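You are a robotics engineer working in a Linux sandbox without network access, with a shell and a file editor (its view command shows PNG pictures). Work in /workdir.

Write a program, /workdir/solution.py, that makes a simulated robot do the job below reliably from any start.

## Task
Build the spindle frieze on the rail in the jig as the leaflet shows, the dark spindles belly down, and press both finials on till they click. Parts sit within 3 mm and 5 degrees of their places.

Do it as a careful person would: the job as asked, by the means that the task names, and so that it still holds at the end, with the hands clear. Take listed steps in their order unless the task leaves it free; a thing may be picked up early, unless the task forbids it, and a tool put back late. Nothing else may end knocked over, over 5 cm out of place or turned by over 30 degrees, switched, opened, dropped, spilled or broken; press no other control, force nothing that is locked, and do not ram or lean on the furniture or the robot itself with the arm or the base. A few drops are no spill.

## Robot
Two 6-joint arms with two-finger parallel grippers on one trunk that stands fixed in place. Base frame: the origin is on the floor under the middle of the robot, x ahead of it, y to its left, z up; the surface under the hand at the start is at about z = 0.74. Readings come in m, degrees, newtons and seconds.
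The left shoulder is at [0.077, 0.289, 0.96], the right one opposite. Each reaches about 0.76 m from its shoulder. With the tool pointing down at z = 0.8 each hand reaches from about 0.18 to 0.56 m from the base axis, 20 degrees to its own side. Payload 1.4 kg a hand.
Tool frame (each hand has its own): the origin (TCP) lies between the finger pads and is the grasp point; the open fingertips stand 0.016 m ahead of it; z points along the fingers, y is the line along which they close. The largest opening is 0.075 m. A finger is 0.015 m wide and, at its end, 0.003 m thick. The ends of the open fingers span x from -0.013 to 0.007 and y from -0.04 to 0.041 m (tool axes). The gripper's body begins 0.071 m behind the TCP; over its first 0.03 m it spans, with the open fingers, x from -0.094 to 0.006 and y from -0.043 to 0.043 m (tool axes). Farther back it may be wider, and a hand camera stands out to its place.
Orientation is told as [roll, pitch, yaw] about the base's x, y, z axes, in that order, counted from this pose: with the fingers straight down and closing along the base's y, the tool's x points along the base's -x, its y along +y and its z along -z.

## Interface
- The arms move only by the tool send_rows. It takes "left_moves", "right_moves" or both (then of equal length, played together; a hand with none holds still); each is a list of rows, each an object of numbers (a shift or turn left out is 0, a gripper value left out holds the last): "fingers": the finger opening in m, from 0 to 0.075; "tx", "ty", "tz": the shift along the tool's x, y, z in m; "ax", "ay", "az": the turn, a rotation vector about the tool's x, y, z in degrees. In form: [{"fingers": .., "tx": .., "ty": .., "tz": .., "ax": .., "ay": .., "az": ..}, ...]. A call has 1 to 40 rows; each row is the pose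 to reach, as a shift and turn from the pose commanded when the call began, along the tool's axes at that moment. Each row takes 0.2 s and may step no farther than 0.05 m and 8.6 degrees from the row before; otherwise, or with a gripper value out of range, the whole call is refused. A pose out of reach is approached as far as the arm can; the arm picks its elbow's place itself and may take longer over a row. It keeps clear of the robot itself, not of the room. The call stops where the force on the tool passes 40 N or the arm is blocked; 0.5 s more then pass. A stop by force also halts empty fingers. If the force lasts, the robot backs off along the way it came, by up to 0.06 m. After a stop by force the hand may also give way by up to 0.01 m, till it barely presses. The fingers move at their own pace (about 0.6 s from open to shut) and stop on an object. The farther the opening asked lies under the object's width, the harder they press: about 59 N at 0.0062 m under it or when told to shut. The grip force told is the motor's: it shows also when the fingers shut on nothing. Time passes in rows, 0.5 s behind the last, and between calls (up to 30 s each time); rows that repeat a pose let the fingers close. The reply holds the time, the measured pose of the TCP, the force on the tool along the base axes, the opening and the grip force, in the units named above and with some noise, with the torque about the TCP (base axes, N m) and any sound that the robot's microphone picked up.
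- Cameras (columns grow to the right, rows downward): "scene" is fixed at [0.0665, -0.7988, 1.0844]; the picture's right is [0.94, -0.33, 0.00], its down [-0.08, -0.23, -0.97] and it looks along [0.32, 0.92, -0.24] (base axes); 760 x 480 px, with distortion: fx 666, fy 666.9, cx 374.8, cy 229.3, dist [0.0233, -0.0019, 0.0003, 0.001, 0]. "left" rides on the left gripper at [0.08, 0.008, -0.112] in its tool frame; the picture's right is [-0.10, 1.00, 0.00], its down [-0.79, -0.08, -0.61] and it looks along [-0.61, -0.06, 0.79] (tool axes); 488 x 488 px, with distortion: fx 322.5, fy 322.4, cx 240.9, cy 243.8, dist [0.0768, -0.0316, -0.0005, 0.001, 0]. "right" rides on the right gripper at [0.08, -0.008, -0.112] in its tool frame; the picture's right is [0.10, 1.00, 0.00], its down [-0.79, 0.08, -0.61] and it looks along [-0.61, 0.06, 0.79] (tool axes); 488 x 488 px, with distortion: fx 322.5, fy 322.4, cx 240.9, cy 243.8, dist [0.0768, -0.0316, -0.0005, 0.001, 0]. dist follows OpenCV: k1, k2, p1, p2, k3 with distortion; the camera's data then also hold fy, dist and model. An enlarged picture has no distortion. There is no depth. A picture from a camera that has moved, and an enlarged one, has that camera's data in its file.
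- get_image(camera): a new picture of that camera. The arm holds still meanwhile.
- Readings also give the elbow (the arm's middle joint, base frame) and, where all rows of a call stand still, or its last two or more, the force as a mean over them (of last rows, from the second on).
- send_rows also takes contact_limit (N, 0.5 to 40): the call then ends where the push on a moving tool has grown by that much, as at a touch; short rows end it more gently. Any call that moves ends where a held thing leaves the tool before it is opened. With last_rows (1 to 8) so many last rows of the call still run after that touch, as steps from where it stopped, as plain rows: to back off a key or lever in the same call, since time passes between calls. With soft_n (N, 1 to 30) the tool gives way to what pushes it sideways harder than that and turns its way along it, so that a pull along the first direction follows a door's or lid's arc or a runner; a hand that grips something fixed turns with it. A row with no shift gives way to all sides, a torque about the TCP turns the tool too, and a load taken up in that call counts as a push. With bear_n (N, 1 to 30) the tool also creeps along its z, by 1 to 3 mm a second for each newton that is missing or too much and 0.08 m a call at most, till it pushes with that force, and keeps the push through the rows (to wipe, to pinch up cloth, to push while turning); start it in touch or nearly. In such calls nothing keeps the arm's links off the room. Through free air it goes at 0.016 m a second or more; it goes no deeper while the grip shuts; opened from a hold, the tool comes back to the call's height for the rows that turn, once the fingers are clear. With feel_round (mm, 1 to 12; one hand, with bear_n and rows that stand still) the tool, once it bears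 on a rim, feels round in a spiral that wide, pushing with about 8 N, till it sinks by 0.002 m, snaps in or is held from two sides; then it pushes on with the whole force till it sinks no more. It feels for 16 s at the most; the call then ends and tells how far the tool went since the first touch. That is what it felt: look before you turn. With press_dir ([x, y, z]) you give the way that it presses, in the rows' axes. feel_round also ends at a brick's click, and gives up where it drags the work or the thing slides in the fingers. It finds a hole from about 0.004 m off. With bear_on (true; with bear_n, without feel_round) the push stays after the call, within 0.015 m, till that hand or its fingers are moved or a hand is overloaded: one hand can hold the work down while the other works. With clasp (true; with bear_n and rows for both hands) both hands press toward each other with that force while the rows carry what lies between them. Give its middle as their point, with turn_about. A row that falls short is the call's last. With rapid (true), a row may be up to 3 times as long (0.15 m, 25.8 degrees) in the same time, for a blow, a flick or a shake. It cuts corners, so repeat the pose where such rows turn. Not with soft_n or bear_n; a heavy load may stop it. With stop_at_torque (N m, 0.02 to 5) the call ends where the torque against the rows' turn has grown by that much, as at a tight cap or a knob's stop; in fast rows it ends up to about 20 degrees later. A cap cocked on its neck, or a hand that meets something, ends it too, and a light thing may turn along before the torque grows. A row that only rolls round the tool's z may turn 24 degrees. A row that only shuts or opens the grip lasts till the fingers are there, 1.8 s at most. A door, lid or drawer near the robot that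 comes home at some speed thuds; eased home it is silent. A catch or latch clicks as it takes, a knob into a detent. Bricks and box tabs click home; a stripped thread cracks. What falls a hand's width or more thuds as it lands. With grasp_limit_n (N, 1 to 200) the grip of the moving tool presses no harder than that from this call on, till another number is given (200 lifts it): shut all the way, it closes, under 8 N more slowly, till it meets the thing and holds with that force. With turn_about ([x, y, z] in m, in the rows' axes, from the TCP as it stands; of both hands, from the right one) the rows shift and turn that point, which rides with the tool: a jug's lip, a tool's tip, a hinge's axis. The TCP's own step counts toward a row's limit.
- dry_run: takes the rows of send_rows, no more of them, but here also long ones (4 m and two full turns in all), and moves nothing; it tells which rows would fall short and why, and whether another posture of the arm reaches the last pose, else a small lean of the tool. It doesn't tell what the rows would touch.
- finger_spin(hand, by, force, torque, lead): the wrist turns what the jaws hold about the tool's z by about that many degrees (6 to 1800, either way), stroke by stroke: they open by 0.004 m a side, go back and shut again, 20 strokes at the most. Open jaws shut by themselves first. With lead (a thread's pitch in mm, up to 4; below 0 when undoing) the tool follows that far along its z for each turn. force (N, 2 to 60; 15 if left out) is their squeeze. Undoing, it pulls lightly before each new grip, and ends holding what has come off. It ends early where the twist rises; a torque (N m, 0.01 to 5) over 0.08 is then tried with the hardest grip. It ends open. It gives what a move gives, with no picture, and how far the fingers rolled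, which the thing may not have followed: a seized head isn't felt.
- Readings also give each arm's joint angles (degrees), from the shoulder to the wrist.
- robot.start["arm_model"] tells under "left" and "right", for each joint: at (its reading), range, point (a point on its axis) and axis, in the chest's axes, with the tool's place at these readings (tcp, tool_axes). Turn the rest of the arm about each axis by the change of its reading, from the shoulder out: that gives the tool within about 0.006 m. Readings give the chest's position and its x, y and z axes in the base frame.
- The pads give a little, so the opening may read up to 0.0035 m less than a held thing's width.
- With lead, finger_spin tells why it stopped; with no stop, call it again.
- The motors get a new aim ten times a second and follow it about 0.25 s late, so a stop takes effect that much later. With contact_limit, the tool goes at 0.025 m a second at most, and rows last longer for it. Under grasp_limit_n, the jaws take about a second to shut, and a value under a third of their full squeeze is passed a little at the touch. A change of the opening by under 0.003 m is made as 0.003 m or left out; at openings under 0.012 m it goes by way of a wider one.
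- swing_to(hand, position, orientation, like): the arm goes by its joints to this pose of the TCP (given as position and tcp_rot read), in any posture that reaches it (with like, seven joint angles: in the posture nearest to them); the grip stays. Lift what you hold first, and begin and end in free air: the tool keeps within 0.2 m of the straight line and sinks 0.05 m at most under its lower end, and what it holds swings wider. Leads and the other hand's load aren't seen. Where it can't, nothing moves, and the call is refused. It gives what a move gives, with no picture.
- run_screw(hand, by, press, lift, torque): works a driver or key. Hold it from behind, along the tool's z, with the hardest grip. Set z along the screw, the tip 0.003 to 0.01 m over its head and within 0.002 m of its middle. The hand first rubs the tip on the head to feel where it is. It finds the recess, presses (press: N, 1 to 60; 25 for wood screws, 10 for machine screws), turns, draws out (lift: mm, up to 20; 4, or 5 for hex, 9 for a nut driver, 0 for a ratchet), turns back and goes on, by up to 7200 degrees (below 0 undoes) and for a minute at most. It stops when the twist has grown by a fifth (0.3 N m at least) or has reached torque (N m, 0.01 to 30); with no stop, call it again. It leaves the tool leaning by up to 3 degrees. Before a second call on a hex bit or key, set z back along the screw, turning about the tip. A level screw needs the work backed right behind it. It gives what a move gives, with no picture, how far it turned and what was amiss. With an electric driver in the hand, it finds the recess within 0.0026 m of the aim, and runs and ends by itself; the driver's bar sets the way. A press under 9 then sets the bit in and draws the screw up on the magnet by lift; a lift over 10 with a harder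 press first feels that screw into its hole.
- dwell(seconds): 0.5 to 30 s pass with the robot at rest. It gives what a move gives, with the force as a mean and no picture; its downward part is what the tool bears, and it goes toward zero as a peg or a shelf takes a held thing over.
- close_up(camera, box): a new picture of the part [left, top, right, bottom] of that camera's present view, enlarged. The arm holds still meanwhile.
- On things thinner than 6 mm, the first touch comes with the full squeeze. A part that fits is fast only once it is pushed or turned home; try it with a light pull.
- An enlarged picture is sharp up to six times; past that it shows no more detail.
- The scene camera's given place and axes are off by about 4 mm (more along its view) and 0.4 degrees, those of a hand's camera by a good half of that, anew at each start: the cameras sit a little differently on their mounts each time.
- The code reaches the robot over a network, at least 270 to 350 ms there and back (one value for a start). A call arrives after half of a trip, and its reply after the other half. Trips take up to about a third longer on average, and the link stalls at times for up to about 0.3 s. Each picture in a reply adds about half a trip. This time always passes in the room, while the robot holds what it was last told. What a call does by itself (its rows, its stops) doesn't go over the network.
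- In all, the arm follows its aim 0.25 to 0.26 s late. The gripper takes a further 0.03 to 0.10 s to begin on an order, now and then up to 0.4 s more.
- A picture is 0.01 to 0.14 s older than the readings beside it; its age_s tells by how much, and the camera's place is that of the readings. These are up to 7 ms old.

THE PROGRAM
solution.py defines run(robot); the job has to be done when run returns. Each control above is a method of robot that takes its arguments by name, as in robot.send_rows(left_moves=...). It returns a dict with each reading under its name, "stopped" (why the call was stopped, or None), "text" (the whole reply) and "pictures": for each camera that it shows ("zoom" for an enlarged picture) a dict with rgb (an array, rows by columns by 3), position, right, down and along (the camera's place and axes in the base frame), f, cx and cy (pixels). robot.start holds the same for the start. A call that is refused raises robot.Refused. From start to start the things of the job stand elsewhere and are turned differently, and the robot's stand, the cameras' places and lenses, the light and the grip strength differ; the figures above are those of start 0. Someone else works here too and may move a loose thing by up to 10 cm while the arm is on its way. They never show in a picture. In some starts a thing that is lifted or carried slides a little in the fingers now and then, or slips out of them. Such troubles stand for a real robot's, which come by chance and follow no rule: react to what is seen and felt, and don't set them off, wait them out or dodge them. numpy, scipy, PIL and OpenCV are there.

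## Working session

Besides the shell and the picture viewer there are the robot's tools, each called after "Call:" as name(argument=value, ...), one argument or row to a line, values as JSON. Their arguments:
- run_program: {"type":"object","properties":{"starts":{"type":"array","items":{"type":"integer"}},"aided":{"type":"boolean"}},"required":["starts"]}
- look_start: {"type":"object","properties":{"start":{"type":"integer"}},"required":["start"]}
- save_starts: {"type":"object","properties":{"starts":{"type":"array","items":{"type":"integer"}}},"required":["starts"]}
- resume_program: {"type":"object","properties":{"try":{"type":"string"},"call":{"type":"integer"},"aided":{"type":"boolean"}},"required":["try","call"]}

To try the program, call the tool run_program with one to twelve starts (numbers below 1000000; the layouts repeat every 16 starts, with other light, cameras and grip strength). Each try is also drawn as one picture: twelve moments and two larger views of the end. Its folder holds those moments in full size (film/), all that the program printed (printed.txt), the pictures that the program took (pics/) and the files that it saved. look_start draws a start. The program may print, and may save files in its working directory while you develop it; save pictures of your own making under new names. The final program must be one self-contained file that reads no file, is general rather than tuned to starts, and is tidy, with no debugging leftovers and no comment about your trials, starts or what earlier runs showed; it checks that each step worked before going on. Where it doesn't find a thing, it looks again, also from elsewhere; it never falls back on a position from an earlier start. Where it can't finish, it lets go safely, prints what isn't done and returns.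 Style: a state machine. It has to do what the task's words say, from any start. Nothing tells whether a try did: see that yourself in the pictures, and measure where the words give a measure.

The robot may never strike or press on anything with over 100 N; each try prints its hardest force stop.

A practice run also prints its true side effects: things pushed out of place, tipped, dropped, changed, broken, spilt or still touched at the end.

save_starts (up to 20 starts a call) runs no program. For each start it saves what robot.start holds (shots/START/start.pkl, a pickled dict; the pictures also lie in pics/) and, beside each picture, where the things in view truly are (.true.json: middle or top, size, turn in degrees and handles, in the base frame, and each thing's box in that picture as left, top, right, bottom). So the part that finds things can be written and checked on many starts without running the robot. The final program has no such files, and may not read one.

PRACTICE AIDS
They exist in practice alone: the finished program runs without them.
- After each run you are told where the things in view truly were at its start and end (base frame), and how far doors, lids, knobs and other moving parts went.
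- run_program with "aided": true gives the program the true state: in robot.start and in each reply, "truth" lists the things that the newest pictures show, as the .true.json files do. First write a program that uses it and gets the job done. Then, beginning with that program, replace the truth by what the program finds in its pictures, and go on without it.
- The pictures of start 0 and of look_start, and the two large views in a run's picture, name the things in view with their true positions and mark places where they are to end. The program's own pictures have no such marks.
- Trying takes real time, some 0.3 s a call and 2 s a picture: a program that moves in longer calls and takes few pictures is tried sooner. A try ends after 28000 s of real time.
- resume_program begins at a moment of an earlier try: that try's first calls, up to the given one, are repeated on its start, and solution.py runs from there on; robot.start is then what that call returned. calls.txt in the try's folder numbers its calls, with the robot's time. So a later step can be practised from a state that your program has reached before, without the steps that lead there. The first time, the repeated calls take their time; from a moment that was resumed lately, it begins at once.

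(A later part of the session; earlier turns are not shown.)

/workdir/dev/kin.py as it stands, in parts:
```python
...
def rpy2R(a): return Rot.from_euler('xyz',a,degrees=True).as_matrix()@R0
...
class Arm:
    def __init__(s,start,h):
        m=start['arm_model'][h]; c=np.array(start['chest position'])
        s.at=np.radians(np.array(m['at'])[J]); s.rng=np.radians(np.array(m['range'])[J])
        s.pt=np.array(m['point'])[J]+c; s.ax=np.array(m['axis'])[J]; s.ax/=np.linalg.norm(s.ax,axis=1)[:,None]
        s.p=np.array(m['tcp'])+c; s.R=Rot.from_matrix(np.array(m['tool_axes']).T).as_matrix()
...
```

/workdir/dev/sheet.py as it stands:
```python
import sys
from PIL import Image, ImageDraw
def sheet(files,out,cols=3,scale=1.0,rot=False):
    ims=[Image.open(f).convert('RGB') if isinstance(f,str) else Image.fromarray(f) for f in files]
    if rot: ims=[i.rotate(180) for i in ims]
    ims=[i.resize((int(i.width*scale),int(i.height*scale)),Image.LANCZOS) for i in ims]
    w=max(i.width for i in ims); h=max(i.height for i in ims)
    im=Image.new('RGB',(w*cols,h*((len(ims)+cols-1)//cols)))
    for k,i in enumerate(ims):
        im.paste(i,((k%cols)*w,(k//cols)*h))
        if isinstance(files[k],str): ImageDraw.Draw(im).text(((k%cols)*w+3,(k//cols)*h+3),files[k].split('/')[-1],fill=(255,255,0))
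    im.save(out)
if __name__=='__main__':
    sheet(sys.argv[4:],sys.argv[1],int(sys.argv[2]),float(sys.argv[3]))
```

View /workdir/pics/a.png

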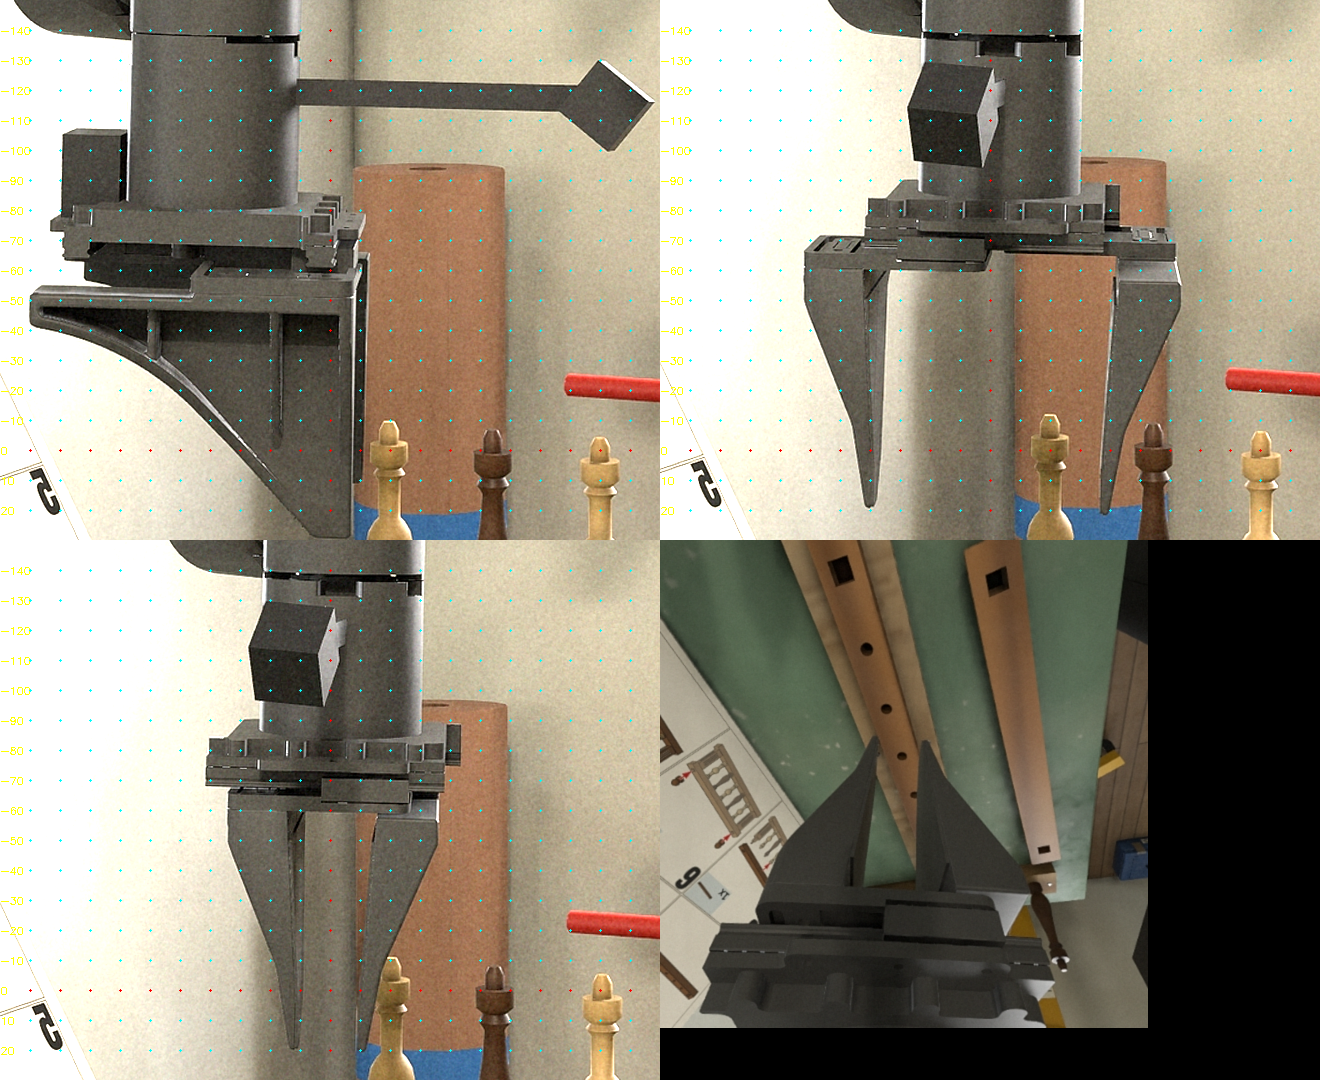

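```bash
mkdir -p /workdir/src; cd /workdir; cat > src/a_geometry.py <<'EOF'
"""Builds the spindle frieze with two arms and their hand cameras.

The arms' readings are too coarse for the joints of the frieze, so every pick and
every insertion is steered by fitting a solid model of the bench to the edges in
the hand camera's picture.  The job itself is a state machine (see Job).

Poses are 4 x 4 matrices in the base frame.  A twist is a shift and a rotation
vector along the base axes, about the pose's own origin.
"""
import cv2
import numpy as np
from scipy.spatial.transform import Rotation

MM = 1e-3
DEG = np.pi / 180
UP = np.array([0.0, 0.0, 1.0])


# ---------------------------------------------------------------- poses

def turn(vector):
    return Rotation.from_rotvec(np.array(vector, float)).as_matrix()


def turn_vector(matrix):
    return Rotation.from_matrix(matrix).as_rotvec()


def pose(position=(0, 0, 0), axes=None):
    T = np.eye(4)
    T[:3, 3] = position
    if axes is not None:
        T[:3, :3] = axes
    return T


def inverse(T):
    return pose(-T[:3, :3].T @ T[:3, 3], T[:3, :3].T)


def apply(T, points):
    return np.asarray(points, float) @ T[:3, :3].T + T[:3, 3]


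def moved(T, twist):
    return pose(T[:3, 3] + twist[:3], turn(twist[3:]) @ T[:3, :3])


def shifted(T, shift):
    return pose(T[:3, 3] + shift, T[:3, :3])


def twist_between(A, B):
    return np.r_[B[:3, 3] - A[:3, 3], turn_vector(B[:3, :3] @ A[:3, :3].T)]


def unit(v):
    return v / np.maximum(np.linalg.norm(v, axis=-1, keepdims=True), 1e-12)


def spread(shift_mm, turn_deg, axes=None):
    """Covariance of a twist from standard deviations along the given axes."""
    sd = np.r_[np.ones(3) * shift_mm * MM, np.ones(3) * turn_deg * DEG]
    A = np.kron(np.eye(2), np.eye(3) if axes is None else axes)
    return A @ np.diag(sd ** 2) @ A.T


def carried_over(arm):
    """Maps a twist about one point to the same twist about a point `arm` away."""
    A = np.eye(6)
    A[:3, 3:] = np.cross(np.eye(3), arm).T
    return A


# ---------------------------------------------------------------- solids

def line_points(a, b):
    n = max(2, int(np.linalg.norm(b - a) / MM))
    return a + np.outer((np.arange(n) + 0.5) / n, b - a), np.tile((b - a) / n, (n, 1))


class Box:
    """A block with eased edges; sizes in mm, upright about (x, y)."""

    def __init__(self, width, length, z0, z1, x=0.0, y=0.0, ease=0.2):
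        self.lo = np.array([x - width / 2, y - length / 2, z0]) * MM
        self.hi = np.array([x + width / 2, y + length / 2, z1]) * MM
        ends = np.array([self.lo + ease * MM, self.hi - ease * MM])
        points, steps, faces = [], [], []
        for along in range(3):
            i, j = (along + 1) % 3, (along + 2) % 3
            for side_i in (0, 1):
                for side_j in (0, 1):
                    a, b = ends[0].copy(), ends[1].copy()
                    a[i] = b[i] = ends[side_i, i]
                    a[j] = b[j] = ends[side_j, j]
                    P, S = line_points(a, b)
                    points.append(P[1:-1])
                    steps.append(S[1:-1])
                    faces.append(np.tile([i + 3 * side_i, j + 3 * side_j], (len(P) - 2, 1)))
        self.points, self.steps, self.faces = map(np.concatenate, (points, steps, faces))

    def outline(self, eye):
        seen = np.r_[eye < self.lo, eye > self.hi][self.faces].any(axis=1)
        return self.points[seen], self.steps[seen]

    def hit(self, eye, rays):
        """Ray parameter of the first hit (inf for a miss) and the face that is hit."""
        rays = np.where(np.abs(rays) < 1e-12, 1e-12, rays)
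        a, b = (self.lo - eye) / rays, (self.hi - eye) / rays
        near, far = np.minimum(a, b), np.maximum(a, b).min(axis=1)
        t = near.max(axis=1)
        return np.where((t < far) & (t > 0), t, np.inf), near.argmax(axis=1)


class Turned:
    """A turned piece about the z axis; the profile is (z, radius) in mm, from the foot up."""

    def __init__(self, profile):
        closed = np.array([(profile[0][0], 0)] + list(profile) + [(profile[-1][0], 0)], float)
        self.z = (closed[:, 0] + 1e-3 * np.arange(len(closed))) * MM
        self.r = closed[:, 1] * MM
        self.normal = unit(np.c_[np.diff(self.z), -np.diff(self.r)])
        self.bend = np.diff(np.arctan2(self.normal[:, 1], self.normal[:, 0]))
        self.patch = np.r_[0, np.cumsum(np.abs(self.bend) > 28 * DEG)]
        width = 2 * self.r.max() / MM + 0.1
        self.bounds = Box(width, width, self.z[0] / MM - 0.1, self.z[-1] / MM + 0.1)

    def outline(self, eye):
        reach, bearing = np.hypot(eye[0], eye[1]), np.arctan2(eye[1], eye[0])
        nr, nz = self.normal.T
        limit = (nr * self.r[:-1] + nz * (self.z[:-1] - eye[2])) / (nr * reach + 1e-12)
        points, steps = [], []
        for k in np.flatnonzero(np.abs(limit) < 1):
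            for a in bearing + np.array([-1, 1]) * np.arccos(limit[k]):
                P, S = line_points(*[np.array([self.r[m] * np.cos(a), self.r[m] * np.sin(a), self.z[m]])
                                     for m in (k, k + 1)])
                points.append(P)
                steps.append(S)
        a = np.arange(64) * np.pi / 32
        facing = np.cos(a - bearing) > limit[:, None]
        for k, bend in enumerate(self.bend):
            rim = facing[k] & facing[k + 1] & (abs(bend) > 28 * DEG)
            if bend > 0:
                rim |= facing[k] != facing[k + 1]
            c, s, r = np.cos(a[rim]), np.sin(a[rim]), self.r[k + 1]
            points.append(np.c_[r * c, r * s, np.full(len(c), self.z[k + 1])])
            steps.append(np.c_[-s, c, 0 * c] * r * np.pi / 32)
        return np.concatenate(points), np.concatenate(steps)

    def hit(self, eye, rays):
        t, patch = np.full(len(rays), np.inf), np.zeros(len(rays), int)
        near = np.isfinite(self.bounds.hit(eye, rays)[0])
        if near.any():
            d = rays[near][:, :, None]
            slope = np.diff(self.r) / np.diff(self.z)
            r0, r1 = self.r[:-1] + slope * (eye[2] - self.z[:-1]), slope * d[:, 2]
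            a = d[:, 0] ** 2 + d[:, 1] ** 2 - r1 ** 2
            b = eye[0] * d[:, 0] + eye[1] * d[:, 1] - r0 * r1
            square = b * b - a * (eye[0] ** 2 + eye[1] ** 2 - r0 ** 2)
            best = np.full(a.shape, np.inf)
            for sign in (-1, 1):
                root = (-b + sign * np.sqrt(np.abs(square))) / np.where(a == 0, 1e-18, a)
                z = eye[2] + root * d[:, 2]
                inside = (square >= 0) & (root > 0) & (z >= self.z[:-1]) & (z <= self.z[1:])
                best = np.where(inside, np.minimum(best, root), best)
            t[near], patch[near] = best.min(axis=1), self.patch[best.argmin(axis=1)]
        return t, patch


def round_hole(x, y, z, width):
    a = np.arange(32) * np.pi / 16
    r = width / 2 * MM
    return (np.array([x, y, z]) * MM + r * np.c_[np.cos(a), np.sin(a), 0 * a],
            np.c_[-np.sin(a), np.cos(a), 0 * a] * r * np.pi / 16)


def square_hole(x, y, z, width):
    corners = (np.array([x, y, z]) + width / 2 * np.array([[1, -1, 0], [1, 1, 0], [-1, 1, 0], [-1, -1, 0]])) * MM
    sides = [line_points(corners[k], corners[(k + 1) % 4]) for k in range(4)]
    return tuple(np.concatenate([side[k][1:-1] for side in sides]) for k in (0, 1))


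class Body:
    """A rigid thing on the bench: solids, holes in its upper face, and where it is thought to be."""

    def __init__(self, name, solids, holes=(), T=None):
        self.name, self.solids, self.holes = name, solids, holes
        self.T = np.eye(4) if T is None else T

    def hit(self, eye, rays):
        back = inverse(self.T)
        eye, rays = apply(back, eye), rays @ self.T[:3, :3]
        t, surface = np.full(len(rays), np.inf), np.zeros(len(rays), int)
        for k, solid in enumerate(self.solids):
            depth, face = solid.hit(eye, rays)
            surface = np.where(depth < t, 32 * k + face, surface)
            t = np.minimum(t, depth)
        return t, surface

    def outline(self, eye):
        """Points on the edges that face the eye, the steps between them, and which are rims of holes."""
        eye = apply(inverse(self.T), eye)
        parts = [solid.outline(eye) for solid in self.solids]
        solid_count = sum(len(P) for P, _ in parts)
        parts += [(P, S) for P, S in self.holes if eye[2] > P[0, 2]]
        points, steps = (np.concatenate([part[k] for part in parts]) for k in (0, 1))
        return apply(self.T, points), steps @ self.T[:3, :3].T, np.arange(len(points)) >= solid_count

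EOF
cat > src/c_vision.py <<'EOF'

# ---------------------------------------------------------------- pictures

class View:
    """One picture, its lens, and the pose T of its camera (x right, y down, z along)."""

    def __init__(self, picture):
        self.rgb = np.asarray(picture["rgb"], np.float32)[..., :3]
        self.height, self.width = self.rgb.shape[:2]
        self.f = np.array([picture["f"], picture.get("fy", picture["f"])], float)
        self.centre = np.array([picture["cx"], picture["cy"]], float)
        self.dist = np.array(picture.get("dist", np.zeros(5)), float)
        axes = np.c_[picture["right"], picture["down"], picture["along"]]
        self.read = pose(picture["position"], Rotation.from_matrix(axes).as_matrix())
        self.T = self.read.copy()
        self.blocked = np.zeros((self.height, self.width), np.uint8)

    def lens(self, local):
        depth = np.maximum(local[:, 2], 1e-3)
        x, y = local[:, 0] / depth, local[:, 1] / depth
        k1, k2, p1, p2, k3 = self.dist
        r2 = np.minimum(x * x + y * y, 1.6)
        s = 1 + r2 * (k1 + r2 * (k2 + r2 * k3))
        bent = np.c_[x * s + 2 * p1 * x * y + p2 * (r2 + 2 * x * x), y * s + p1 * (r2 + 2 * y * y) + 2 * p2 * x * y]
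        return self.centre + self.f * bent

    def pixels(self, points):
        return self.lens(apply(inverse(self.T), np.atleast_2d(points)))

    def block(self, local, margin):
        """Marks the outline of points (camera frame) as showing the robot itself."""
        local = local[local[:, 2] > 5 * MM]
        if len(local) >= 3:
            hull = cv2.convexHull(np.clip(self.lens(local), -4000, 4000).astype(np.int32))
            cv2.fillConvexPoly(self.blocked, hull, 1)
            cv2.polylines(self.blocked, [hull], True, 1, int(2 * margin) + 1)

    def shows(self, uv, border=4):
        u, v = np.round(np.clip(uv, -1, 5000)).astype(int).T
        inside = (u >= border) & (v >= border) & (u < self.width - border) & (v < self.height - border)
        return inside & (self.blocked[np.clip(v, 0, self.height - 1), np.clip(u, 0, self.width - 1)] == 0)

    def sample(self, image, uv):
        flat = uv.reshape(-1, 2).astype(np.float32)
        flat = np.vstack([flat, np.zeros((-len(flat) % 256, 2), np.float32)]).reshape(-1, 256, 2)
        values = cv2.remap(image, flat, None, cv2.INTER_LINEAR, borderMode=cv2.BORDER_REPLICATE)
        return values.reshape(-1, *image.shape[2:])[:uv.size // 2].reshape(uv.shape[:-1] + image.shape[2:])


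def first_hit(bodies, eye, rays):
    """For each ray: its parameter at the first hit, the body's index (-1: none) and the surface."""
    t, who, surface = np.full(len(rays), np.inf), np.full(len(rays), -1), np.zeros(len(rays), int)
    for k, body in enumerate(bodies):
        depth, face = body.hit(eye, rays)
        nearer = depth < t
        t, who, surface = np.minimum(t, depth), np.where(nearer, k, who), np.where(nearer, face, surface)
    return t, who, surface


PLAIN, ON_GREEN, HOLE = range(3)


class Edges:
    """The edges of some bodies that a view should show, as short pieces.

    A piece is the rim of a dark hole, wood against the green table, or a plain
    step in colour.  Its normal points out of the hole or toward the green.
    """

    def __init__(self, view, bodies, wanted, spacing=4.0):
        self.view, self.bodies = view, bodies
        eye, found = view.T[:3, 3], []
        for k, body in enumerate(bodies):
            if body in wanted:
                P, S, hole = body.outline(eye)
                uv = view.pixels(P)
                length = np.linalg.norm(view.pixels(P + S) - uv, axis=1) * view.shows(uv)
                keep = np.diff(np.floor(np.cumsum(length * np.where(hole, 2, 1)) / spacing), prepend=0) > 0
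                found.append((P[keep], S[keep], hole[keep], np.full(keep.sum(), k)))
        P, S, hole, owner = (np.concatenate(column) for column in zip(*found))
        distance = np.linalg.norm(P - eye, axis=1)
        across = unit(np.cross(P - eye, S))
        pixel = across * (distance / view.f[0])[:, None]
        rays = (P - eye)[None] + np.array([-3, -1.2, 0, 1.2, 3])[:, None, None] * pixel[None]
        t, who, surface = (a.reshape(5, -1) for a in first_hit(bodies, eye, rays.reshape(-1, 3)))
        face = who * 1024 + surface
        ahead = (1 - t) * distance
        hidden = (ahead[2] > 2.5 * MM) | ((ahead > 4 * MM) & (who != owner)).any(axis=0)
        is_edge = (face[1] != face[3]) | (np.abs(np.minimum(t[1], 9) - np.minimum(t[3], 9)) * distance > 6 * MM)
        own = (who[1] == owner) | (who[3] == owner)
        table = np.isin(who, [k for k, body in enumerate(bodies) if body.name == "table"])
        keep = ~hidden & own & (is_edge | hole)
        flip = np.where(table[1] & ~hole, -1.0, 1.0)[:, None]
        self.kind = np.where(hole, HOLE, np.where(table[1] | table[3], ON_GREEN, PLAIN))[keep]
        self.crowded = ((face[0] != face[1]) | (face[3] != face[4]))[keep]
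        self.outer = ((who[1] != who[3]) | hole)[keep]
        self.owner = owner[keep]
        self.local = np.zeros((keep.sum(), 3, 3))
        triple = np.stack([P, P + unit(S) * 0.2 * MM, P + flip * across * 0.2 * MM], axis=1)[keep]
        for k in np.unique(self.owner):
            self.local[self.owner == k] = apply(inverse(bodies[k].T), triple[self.owner == k])

    def __len__(self):
        return len(self.owner)

    def of(self, body):
        return self.owner == self.bodies.index(body)

    def project(self):
        triple = np.zeros_like(self.local)
        for k in np.unique(self.owner):
            triple[self.owner == k] = apply(self.bodies[k].T, self.local[self.owner == k])
        self.points = triple[:, 0]
        self.uv = self.view.pixels(self.points)
        self.tangent = unit(self.view.pixels(triple[:, 1]) - self.uv)
        normal = self.tangent[:, ::-1] * [1, -1]
        self.normal = normal * np.sign(np.sum(normal * (self.view.pixels(triple[:, 2]) - self.uv), axis=1))[:, None]

    def jacobian(self, mover):
        """How the pieces' pixels (n x 2) change with a twist of the camera or of one body."""
        G = np.stack([self.view.pixels(self.points + e * 1e-5) - self.uv for e in np.eye(3)], axis=2) / 1e-5
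        J = np.concatenate([G, np.cross((self.points - mover.T[:3, 3])[:, None], G)], axis=2)
        return -J if mover is self.view else J * self.of(mover)[:, None, None]

    def response(self, slope):
        """Strength of each piece's kind of edge, from the colour's slope along its normal."""
        kind = self.kind.reshape(-1, *[1] * (slope.ndim - 2))
        red, green, blue = np.moveaxis(slope, -1, 0)
        plain = np.sqrt((red + green + blue) ** 2 / 9 + 0.7 * (red - green) ** 2 + 0.3 * (green - blue) ** 2)
        return np.where(kind == ON_GREEN, green - red, np.where(kind == HOLE, (red + green + blue) / 3, plain))

    def measure(self, reach):
        """Offset along the normal to the best edge near each piece, and how clear that edge is (0 to 1)."""
        if not hasattr(self.view, "smooth"):
            self.view.smooth = cv2.GaussianBlur(self.view.rgb, (0, 0), 0.6)
        n = int(4 * reach) + 5
        offsets = np.arange(-n, n + 1) * 0.5
        uv = (self.uv[:, None, None] + offsets[None, :, None, None] * self.normal[:, None, None]
              + np.array([-1.3, 0, 1.3])[None, None, :, None] * self.tangent[:, None, None])
        colour = self.view.sample(self.view.smooth, uv).mean(axis=2)
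        strength = self.response((colour[:, 4:] + colour[:, 3:-1] - colour[:, 1:-3] - colour[:, :-4]) / 3)
        left, mid, right = strength[:, :-2], strength[:, 1:-1], strength[:, 2:]
        offsets = offsets[3:-3]
        score = np.where((mid >= left) & (mid > right), mid, 0) * np.exp(-0.5 * (offsets / reach) ** 2)
        row, best = np.arange(len(self)), score.argmax(axis=1)
        left, mid, right = left[row, best], mid[row, best], right[row, best]
        offset = offsets[best] + 0.25 * (right - left) / np.maximum(2 * mid - left - right, 1e-6)
        clear = np.clip((mid - 1.2) / 3.0, 0, 1) * (score[row, best] > 0)
        return np.clip(offset, -n, n), clear

    def support(self, body=None):
        """Share of a body's outer edges that the picture shows where they should be, and their count."""
        chosen = self.outer & (True if body is None else self.of(body))
        if not chosen.any():
            return 0.0, 0
        self.project()
        offset, clear = self.measure(1.0)
        return float(np.mean(((np.abs(offset) < 1.2) & (clear > 0.3))[chosen])), int(chosen.sum())


def search(edges, mover, cov, rng, count=2500):
    """Moves the camera or a body to the best match of edges anywhere within its covariance."""
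    edges.project()
    view, J = edges.view, edges.jacobian(mover) @ np.linalg.cholesky(cov)
    Jn = np.einsum("ni,nij->nj", edges.normal, J)
    leverage = np.einsum("ni,ij,nj->n", Jn, np.linalg.inv(Jn.T @ Jn / 400 + np.eye(6)), Jn)
    weight = np.sqrt(leverage) * np.where(edges.kind == PLAIN, 0.5, 1.0) * np.where(edges.outer, 1.0, 0.5)
    pick = rng.choice(len(edges), 350, p=weight / weight.sum())
    uv, normal, J, Jn, kind = edges.uv[pick], edges.normal[pick], J[pick], Jn[pick], edges.kind[pick]
    metric, axes = np.linalg.eigh(Jn.T @ Jn / len(pick))
    size = np.sqrt(metric.sum())
    tries = np.vstack([np.zeros(6), 1.25 * rng.standard_normal((count if size > 3 else count // 5, 6))])
    blur = float(np.clip(size / 4, 1.2, 4.0))
    while True:
        smooth = cv2.GaussianBlur(view.rgb, (0, 0), blur)
        channels = cv2.merge([smooth[..., 1] - smooth[..., 0], smooth.mean(axis=2)])
        slopes = cv2.merge([cv2.Sobel(channels, cv2.CV_32F, *d, scale=blur / 8) for d in ((1, 0), (0, 1))])
        slopes[view.blocked > 0] = 0
        at = uv + (J.reshape(-1, 6) @ tries.T).T.reshape(len(tries), -1, 2)
        g = view.sample(slopes, at)
        green = g[..., 0] * normal[:, 0] + g[..., 2] * normal[:, 1]
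        light = g[..., 1] * normal[:, 0] + g[..., 3] * normal[:, 1]
        match = np.where(kind == ON_GREEN, green / 12, np.where(kind == HOLE, light / 8, np.abs(light) / 8))
        score = np.tanh(match).mean(axis=1) - 0.002 * np.sum(tries ** 2, axis=1)
        elite = tries[np.argsort(-score)[:24]]
        if blur <= 1.0:
            break
        step = np.minimum(0.6, 0.6 * blur / np.sqrt(np.maximum(metric, 1e-9)))
        tries = np.vstack([elite, np.repeat(elite, 20, axis=0) + (rng.standard_normal((480, 6)) * step) @ axes.T])
        blur *= 0.8
    mover.T = moved(mover.T, np.linalg.cholesky(cov) @ elite[0])


def refine(edges, mover, mean, cov, reaches):
    """Robust least squares on the edges; returns the information that they hold on the mover's twist."""
    prior, information = np.linalg.inv(cov), np.zeros((6, 6))
    for reach in reaches:
        edges.project()
        offset, clear = edges.measure(reach)
        J = np.einsum("ni,nij->nj", edges.normal, edges.jacobian(mover))
        trust = clear * np.where(edges.crowded, 0.3, 1.0) * np.where(edges.outer, 1.0, 0.5)
        trust /= 0.45 ** 2 * max(1.0, np.sqrt(trust.sum() / 40))
        pull, step = prior @ twist_between(mover.T, mean), np.zeros(6)
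        for _ in range(5):
            weight = trust / (1 + ((offset - J @ step) / (0.5 * reach)) ** 2) ** 2
            information = J.T @ (J * weight[:, None])
            step = np.linalg.solve(information + prior, J.T @ (weight * offset) + pull)
        mover.T = moved(mover.T, step)
    return information


def fit(view, bodies, wanted, mover, cov, rng, wide=True):
    """Fits the pose of the camera or of one body to the edges of the wanted bodies.

    Returns the edges at the fitted pose and the information that they gave.
    """
    mean, information = mover.T.copy(), np.zeros((6, 6))
    for stage in range(3):
        edges = Edges(view, bodies, wanted)
        if len(edges) < 12:
            break
        if stage == 0 and wide:
            search(edges, mover, cov, rng)
        else:
            information = refine(edges, mover, mean, cov, (2.5, 2.0, 1.5) if stage < 2 else (1.5, 1.0, 1.0))
    return edges, information

EOF
cat > dev/bench0.py <<'EOF'
import sys,pickle,json,time
sys.path.insert(0,'/workdir/dev')
exec(open('/workdir/src/a_geometry.py').read()); exec(open('/workdir/src/c_vision.py').read())
from kin import rpy2R
G0=dict(jw=68,jl=400,jh=20,rw=32,rl=360,rh=34,pitch=52.67,hd=10.8,my=158,mw=15,Lw=50,Ll=280,Lx=-10,Ly=270,Lh=20,Rw=46,Rl=272,Rx=-10,Ry=-270,Rh=20)
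TOP=[(91,9.5),(100,9.5),(100,4.7),(106.5,4.7),(111,2.8)]
FOOT=[(-11,2.8),(-6.5,4.7),(0,4.7),(0,9.5),(9,9.5)]
VASE=FOOT+[(13,6),(18,9.2),(26,11.7),(34,11.9),(44,10),(58,7.6),(70,5.9),(81,5.5),(84.5,8),(88,6)]+TOP
BALL=FOOT+[(12,6),(15.5,8),(19,5.5),(37,5.5),(40,8.4),(44,10.6),(50,11.9),(56,10.6),(60,8.4),(63,5.5),(81,5.5),(84.5,8),(88,6)]+TOP
FIN=[(0,13),(9,13),(13,8),(17,11.4),(23,12.7),(30,10.6),(34,6),(36,2)]
def fixed(G,B):
    g=type('G',(),G)
    return [Body('table',[Box(800,2000,-30,0,x=210,y=-660)],T=B),
      Body('jig',[Box(g.jw,g.jl,0,g.jh),Box(g.rw,g.rl,g.jh,g.rh)],[round_hole(0,k*g.pitch,g.rh,g.hd) for k in range(-2,3)]+[square_hole(0,k*g.my,g.rh,g.mw) for k in(-1,1)],T=B),
      Body('rackL',[Box(g.Ll,g.Lw,0,g.Lh,x=g.Lx,y=g.Ly)],T=B),Body('rackR',[Box(g.Rl,g.Rw,0,g.Rh,x=g.Rx,y=g.Ry)],T=B)]
def parts(truth):
    out=[]
    for t in truth:
        n=t['name']
        if 'size' not in t: continue
        c=t['centre']; R=turn([0,0,(t['yaw']+90)*DEG])
        if 'spindle' in n: out.append(Body(n,[Turned(VASE if 'vase' in n else BALL)],T=pose([c[0],c[1],c[2]-.05])))
        if n=='end post': out.append(Body(n,[Box(28,28,0,100),Box(14,14,100,119),Box(14,14,-10,0),Turned([(119,5),(122,5),(122,4),(131.5,4),(134,2.7)])],T=pose([c[0],c[1],c[2]-.06],R)))
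        if n=='acorn finial': out.append(Body(n,[Turned(FIN)],T=pose([c[0],c[1],c[2]-.018])))
        if n=='top rail': out.append(Body(n,[Box(36,364,14,22),Box(30,358,0,14)],[square_hole(0,k*158,22,15) for k in(-1,1)],T=pose([c[0],c[1],c[2]-.011],R)))
    return out
def mask(view,tool,w):
    C=inverse(view.read)@tool
    for s in(-1,1):
        P=[(x,s*(w*500+y),z) for x,y,z in[(7,0,17),(7,3,17),(-7,0,17),(-7,3,17),(7,24,-48),(7,0,-68),(7,24,-68),(-60,0,-30),(-60,14,-30),(-97,0,-45),(-97,10,-45),(-97,0,-68)]]
        view.block(apply(C,np.array(P)*MM),14*view.f[0]/322)
    view.block(apply(C,np.array([(x,y,z) for x in(9,-95) for y in(-62,62) for z in(-59,-100)])*MM),14*view.f[0]/322)
def draw(view,E,s=2,gain=1.3):
    im=cv2.resize(np.clip(view.rgb*gain,0,255).astype(np.uint8),None,fx=s,fy=s,interpolation=cv2.INTER_CUBIC)
    m=cv2.resize(view.blocked,None,fx=s,fy=s)>0; im[m]=im[m]//2+np.array([0,0,60],np.uint8)
    for e in (E if isinstance(E,list) else [E]):
      if len(e)==0: continue
      e.project(); off,cl=e.measure(1.0)
      for u,k,o,c in zip(e.uv,e.kind,off,cl):
        col=[(255,255,0),(0,255,255),(255,255,255)][k] if abs(o)<1.2 and c>.3 else (255,0,0)
        x,y=np.round((u+.5)*s-.5).astype(int); im[y:y+(s>1)+1,x:x+(s>1)+1]=col
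    return im
def load(run):
    L=pickle.load(open(f'/workdir/runs/{run}/log.pkl','rb')); out=[]; truth=L[0][2]['truth']
    for n,kw,r,c in L:
        if 'left_position' in r: last=r
        if n in('get_image','close_up') and kw['camera']!='scene':
            h=kw['camera']; v=View(list(r['pictures'].values())[0]); v.hand=h; v.zoom=n=='close_up'
            v.tool=pose(last[h+'_position'],rpy2R(last[h+'_tcp_rot'])); v.q=np.array(last[h+'_joint angles']); v.force=last[h+'_force']
            mask(v,v.tool,last[h+'_grip_width']); out.append(v)
    c=[t for t in truth if t['name']=='bottom rail'][0]['centre']
    return out,truth,pose([c[0],c[1],.74]),L[0][2]
EOF
cat > dev/t6.py <<'EOF'
from bench0 import *
from sheet import sheet
rng=np.random.default_rng(0); res={}
ims=[]
for run in('005_start0','005_start7'):
    V,truth,B,_=load(run); bodies=fixed(G0,B)+parts(truth)
    wanted=[b for b in bodies if b.name not in('table','top rail','acorn finial')]
    for i,v in enumerate(V):
        t=time.time()
        A=carried_over(v.T[:3,3]-v.tool[:3,3]); cov=A@spread(6,2.5)@A.T
        E,inf=fit(v,bodies,wanted,v,cov,rng)
        d=twist_between(v.tool,v.T@inverse(v.read)@v.tool)
        print(run,i,v.hand,v.zoom,np.round(E.support(),2),(d[:3]/MM).round(1),(d[3:]/DEG).round(2),round(time.time()-t,2))
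        res[run,i]=v.T
        if run=='005_start0' and i in(0,1,3,18,23,45): ims.append(draw(v,E)[:560])
pickle.dump(res,open('dev/poses.pkl','wb'))
sheet(ims,'pics/a.png',2)
EOF
python3 dev/t6.py | awk 'NR<=54 || NR%4==0'
```

```text
005_start0 0 left False [  0.59 552.  ] [ 3.1  2.6 -3.3] [1.24 0.83 1.15] 0.27
005_start0 1 left False [  0.54 434.  ] [ 1.   0.1 -0.2] [0.6  1.25 1.09] 0.22
005_start0 2 left False [  0.76 420.  ] [ 0.1 -0.4  0. ] [-0.29  1.53  1.01] 0.22
005_start0 3 left True [  0.69 579.  ] [-0.  -0.9  1.9] [-0.07  1.91  0.95] 0.26
005_start0 4 left False [5.30e-01 5.36e+02] [ 0.7  3.6 -2.7] [0.52 1.31 0.7 ] 0.24
005_start0 5 left False [  0.83 429.  ] [11.7  5.5 -1.7] [0.98 5.95 0.51] 0.22
005_start0 6 left False [  0.76 407.  ] [12.7  2.9 -1.5] [1.48 6.35 0.74] 0.21
005_start0 7 left False [  0.8 421. ] [13.3  6.8 -2. ] [1.08 6.07 0.76] 0.21
005_start0 8 left False [  0.84 420.  ] [11.2  5.3 -1.9] [1.07 5.97 0.55] 0.22
005_start0 9 left False [  0.79 413.  ] [13.8  7.2 -1.6] [1.03 6.1  0.81] 0.26
005_start0 10 left False [  0.79 412.  ] [14.2  6.7 -1.8] [1.01 6.22 0.79] 0.23
005_start0 11 left False [  0.83 418.  ] [13.2  7.  -1.9] [1.05 6.1  0.77] 0.23
005_start0 12 left False [  0.82 432.  ] [12.5  6.1 -1.8] [1.03 6.08 0.64] 0.24
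005_start0 13 left False [  0.82 420.  ] [12.9  6.7 -1.7] [1.03 6.04 0.83] 0.23
005_start0 14 left False [  0.85 389.  ] [12.9  7.4 -2.2] [1.02 5.99 0.78] 0.24
005_start0 15 left False [  0.83 417.  ] [12.   5.3 -1.4] [1.06 5.94 0.53] 0.23
005_start0 16 left False [  0.66 444.  ] [ 7.2  6.9 -0.5] [1.17 4.43 0.39] 0.22
005_start0 17 left False [  0.79 314.  ] [ 10.1   2.  -17.9] [0.68 1.35 0.1 ] 0.19
005_start0 18 left False [  0.76 413.  ] [ 7.6  5.6 -9.9] [1.97 0.6  0.55] 0.22
005_start0 19 left False [  0.59 256.  ] [ -1.9  -1.2 -15.6] [0.69 1.22 0.92] 0.18
005_start0 20 left False [  0.59 240.  ] [  0.7  -3.6 -14.7] [0.88 2.01 0.42] 0.17
005_start0 21 left False [  0.84 249.  ] [9.4 3.  2.9] [2.04 6.43 1.03] 0.18
005_start0 22 left False [  0.77 585.  ] [ 1.8  3.5 -2.4] [0.34 1.23 0.67] 0.22
005_start0 23 left False [  0.82 474.  ] [ 2.1  4.4 -1.7] [-0.15  1.1   0.86] 0.2
005_start0 24 left True [  0.77 709.  ] [ 2.5  4.4 -1.5] [-0.22  1.19  0.99] 0.27
005_start0 25 left False [  0.66 539.  ] [ 1.   4.3 -3.5] [0.67 1.44 0.82] 0.28
005_start0 26 left False [  0.83 240.  ] [12.2  3.7 -9.2] [2.6  1.82 1.73] 0.2
005_start0 27 right False [4.90e-01 5.25e+02] [-0.3  4.3  2. ] [ 0.03 -1.98  3.26] 0.24
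005_start0 28 right False [  0.61 365.  ] [-10.    3.3  -2. ] [-0.34 -4.95  2.95] 0.24
005_start0 29 right False [  0.57 335.  ] [ 3.3  0.6 -1. ] [-0.01 -1.11  3.18] 0.21
005_start0 30 right True [  0.64 441.  ] [ 5.6  0.8 -1.6] [-0.07  0.07  2.93] 0.21
005_start0 31 right False [  0.55 447.  ] [10.   2.4  6.5] [-0.7   3.2   2.87] 0.22
005_start0 32 right False [  0.7 411. ] [9.4 3.  4.4] [-0.15  3.04  3.17] 0.21
005_start0 33 right False [  0.73 392.  ] [9.4 3.7 4. ] [-0.21  3.15  3.2 ] 0.21
005_start0 34 right False [  0.72 409.  ] [10.3  1.9  3.6] [-0.17  3.12  3.  ] 0.21
005_start0 35 right False [  0.7 400. ] [10.8  1.7  4.3] [-0.2   3.05  2.96] 0.21
005_start0 36 right False [  0.72 414.  ] [9.1 3.3 4. ] [-0.15  3.13  3.27] 0.22
005_start0 37 right False [  0.7 417. ] [9.2 3.1 4. ] [-0.12  3.08  3.24] 0.26
005_start0 38 right False [  0.71 418.  ] [9.2 2.9 4.1] [-0.11  3.1   3.2 ] 0.26
005_start0 39 right False [  0.72 418.  ] [9.5 2.9 4.5] [-0.06  2.91  3.22] 0.26
005_start0 40 right False [  0.72 418.  ] [8.8 3.3 4.4] [-0.15  3.14  3.28] 0.25
005_start0 41 right False [  0.7 389. ] [9.6 1.3 4.4] [-0.27  2.92  2.97] 0.25
005_start0 42 right False [  0.71 408.  ] [9.1 3.2 4.5] [-0.17  2.97  3.24] 0.24
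005_start0 43 right False [  0.61 433.  ] [3.1 3.1 6.7] [-0.61  1.5   3.15] 0.26
005_start0 44 right False [  0.61 427.  ] [-0.1  1.2  0.9] [-0.74 -2.26  2.76] 0.28
005_start0 45 right False [  0.89 504.  ] [-4.2  2.2  0.3] [-1.91 -1.56  2.47] 0.28
005_start0 46 right False [  0.64 379.  ] [-1.1  7.2 -9.1] [ 1.51 -3.14  2.88] 0.23
005_start0 47 right False [  0.7 360. ] [-0.7  4.   2.8] [-0.19 -3.3   2.53] 0.24
005_start0 48 right False [  0.54 265.  ] [-3.6  2.4 -4.9] [ 0.57 -4.49  3.34] 0.22
005_start0 49 right False [  0.58 365.  ] [-2.7  2.7  0.4] [-1.23 -1.6   3.3 ] 0.2
005_start0 50 right False [  0.65 327.  ] [-2.3  1.2 -2.7] [-1.01 -2.03  3.47] 0.2
005_start0 51 right True [5.20e-01 5.32e+02] [-1.9  2.5 -0.5] [-1.04 -1.51  3.26] 0.25
005_start0 52 right False [  0.58 412.  ] [ 6.5 -2.1  5.9] [-0.07  0.44  3.34] 0.24
005_start0 53 right False [  0.65 231.  ] [2.9 3.1 2.1] [-0.06 -1.66  2.87] 0.22
005_start7 1 left False [  0.6 434. ] [-0.5 -0.3  2.1] [-0.25 -0.12  3.15] 0.23
005_start7 5 left False [  0.97 448.  ] [8.5 1.6 2.5] [-0.44  4.96  2.66] 0.23
005_start7 9 left False [  0.97 448.  ] [9.5 3.  2.3] [-0.43  4.92  2.89] 0.22
005_start7 13 left False [  0.99 438.  ] [9.2 1.2 2. ] [-0.08  4.95  3.02] 0.25
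005_start7 17 left False [  0.76 320.  ] [  6.9   2.7 -11.7] [-2.38  1.86  1.26] 0.2
005_start7 21 left False [  0.68 258.  ] [  4.9   2.7 -11.1] [-2.08  1.81  2.14] 0.19
005_start7 25 left False [  0.67 538.  ] [-1.9  0.6  1.5] [-1.23  0.14  2.72] 0.25
005_start7 29 right False [  0.69 262.  ] [-0.   0.1 -0.2] [-0.6   0.45 -1.96] 0.22
005_start7 33 right False [  0.78 447.  ] [ 7.  -0.7  4.5] [-1.05  4.94 -1.87] 0.24
005_start7 37 right False [  0.76 447.  ] [ 7.8 -1.3  5.7] [-1.09  5.16 -1.92] 0.28
005_start7 41 right False [  0.55 455.  ] [ 6.4 -0.5  2. ] [-1.57  3.95 -2.45] 0.25
005_start7 45 right False [  0.75 456.  ] [ 2.7 -2.3 -8.8] [ 0.47 -0.77 -0.69] 0.26
005_start7 49 right False [  0.65 361.  ] [-1.8  0.4 -2. ] [-0.61 -1.04 -1.42] 0.23
005_start7 53 right False [  0.76 234.  ] [ 8.7 -1.3 -3.5] [-2.2   0.93 -2.81] 0.2
```

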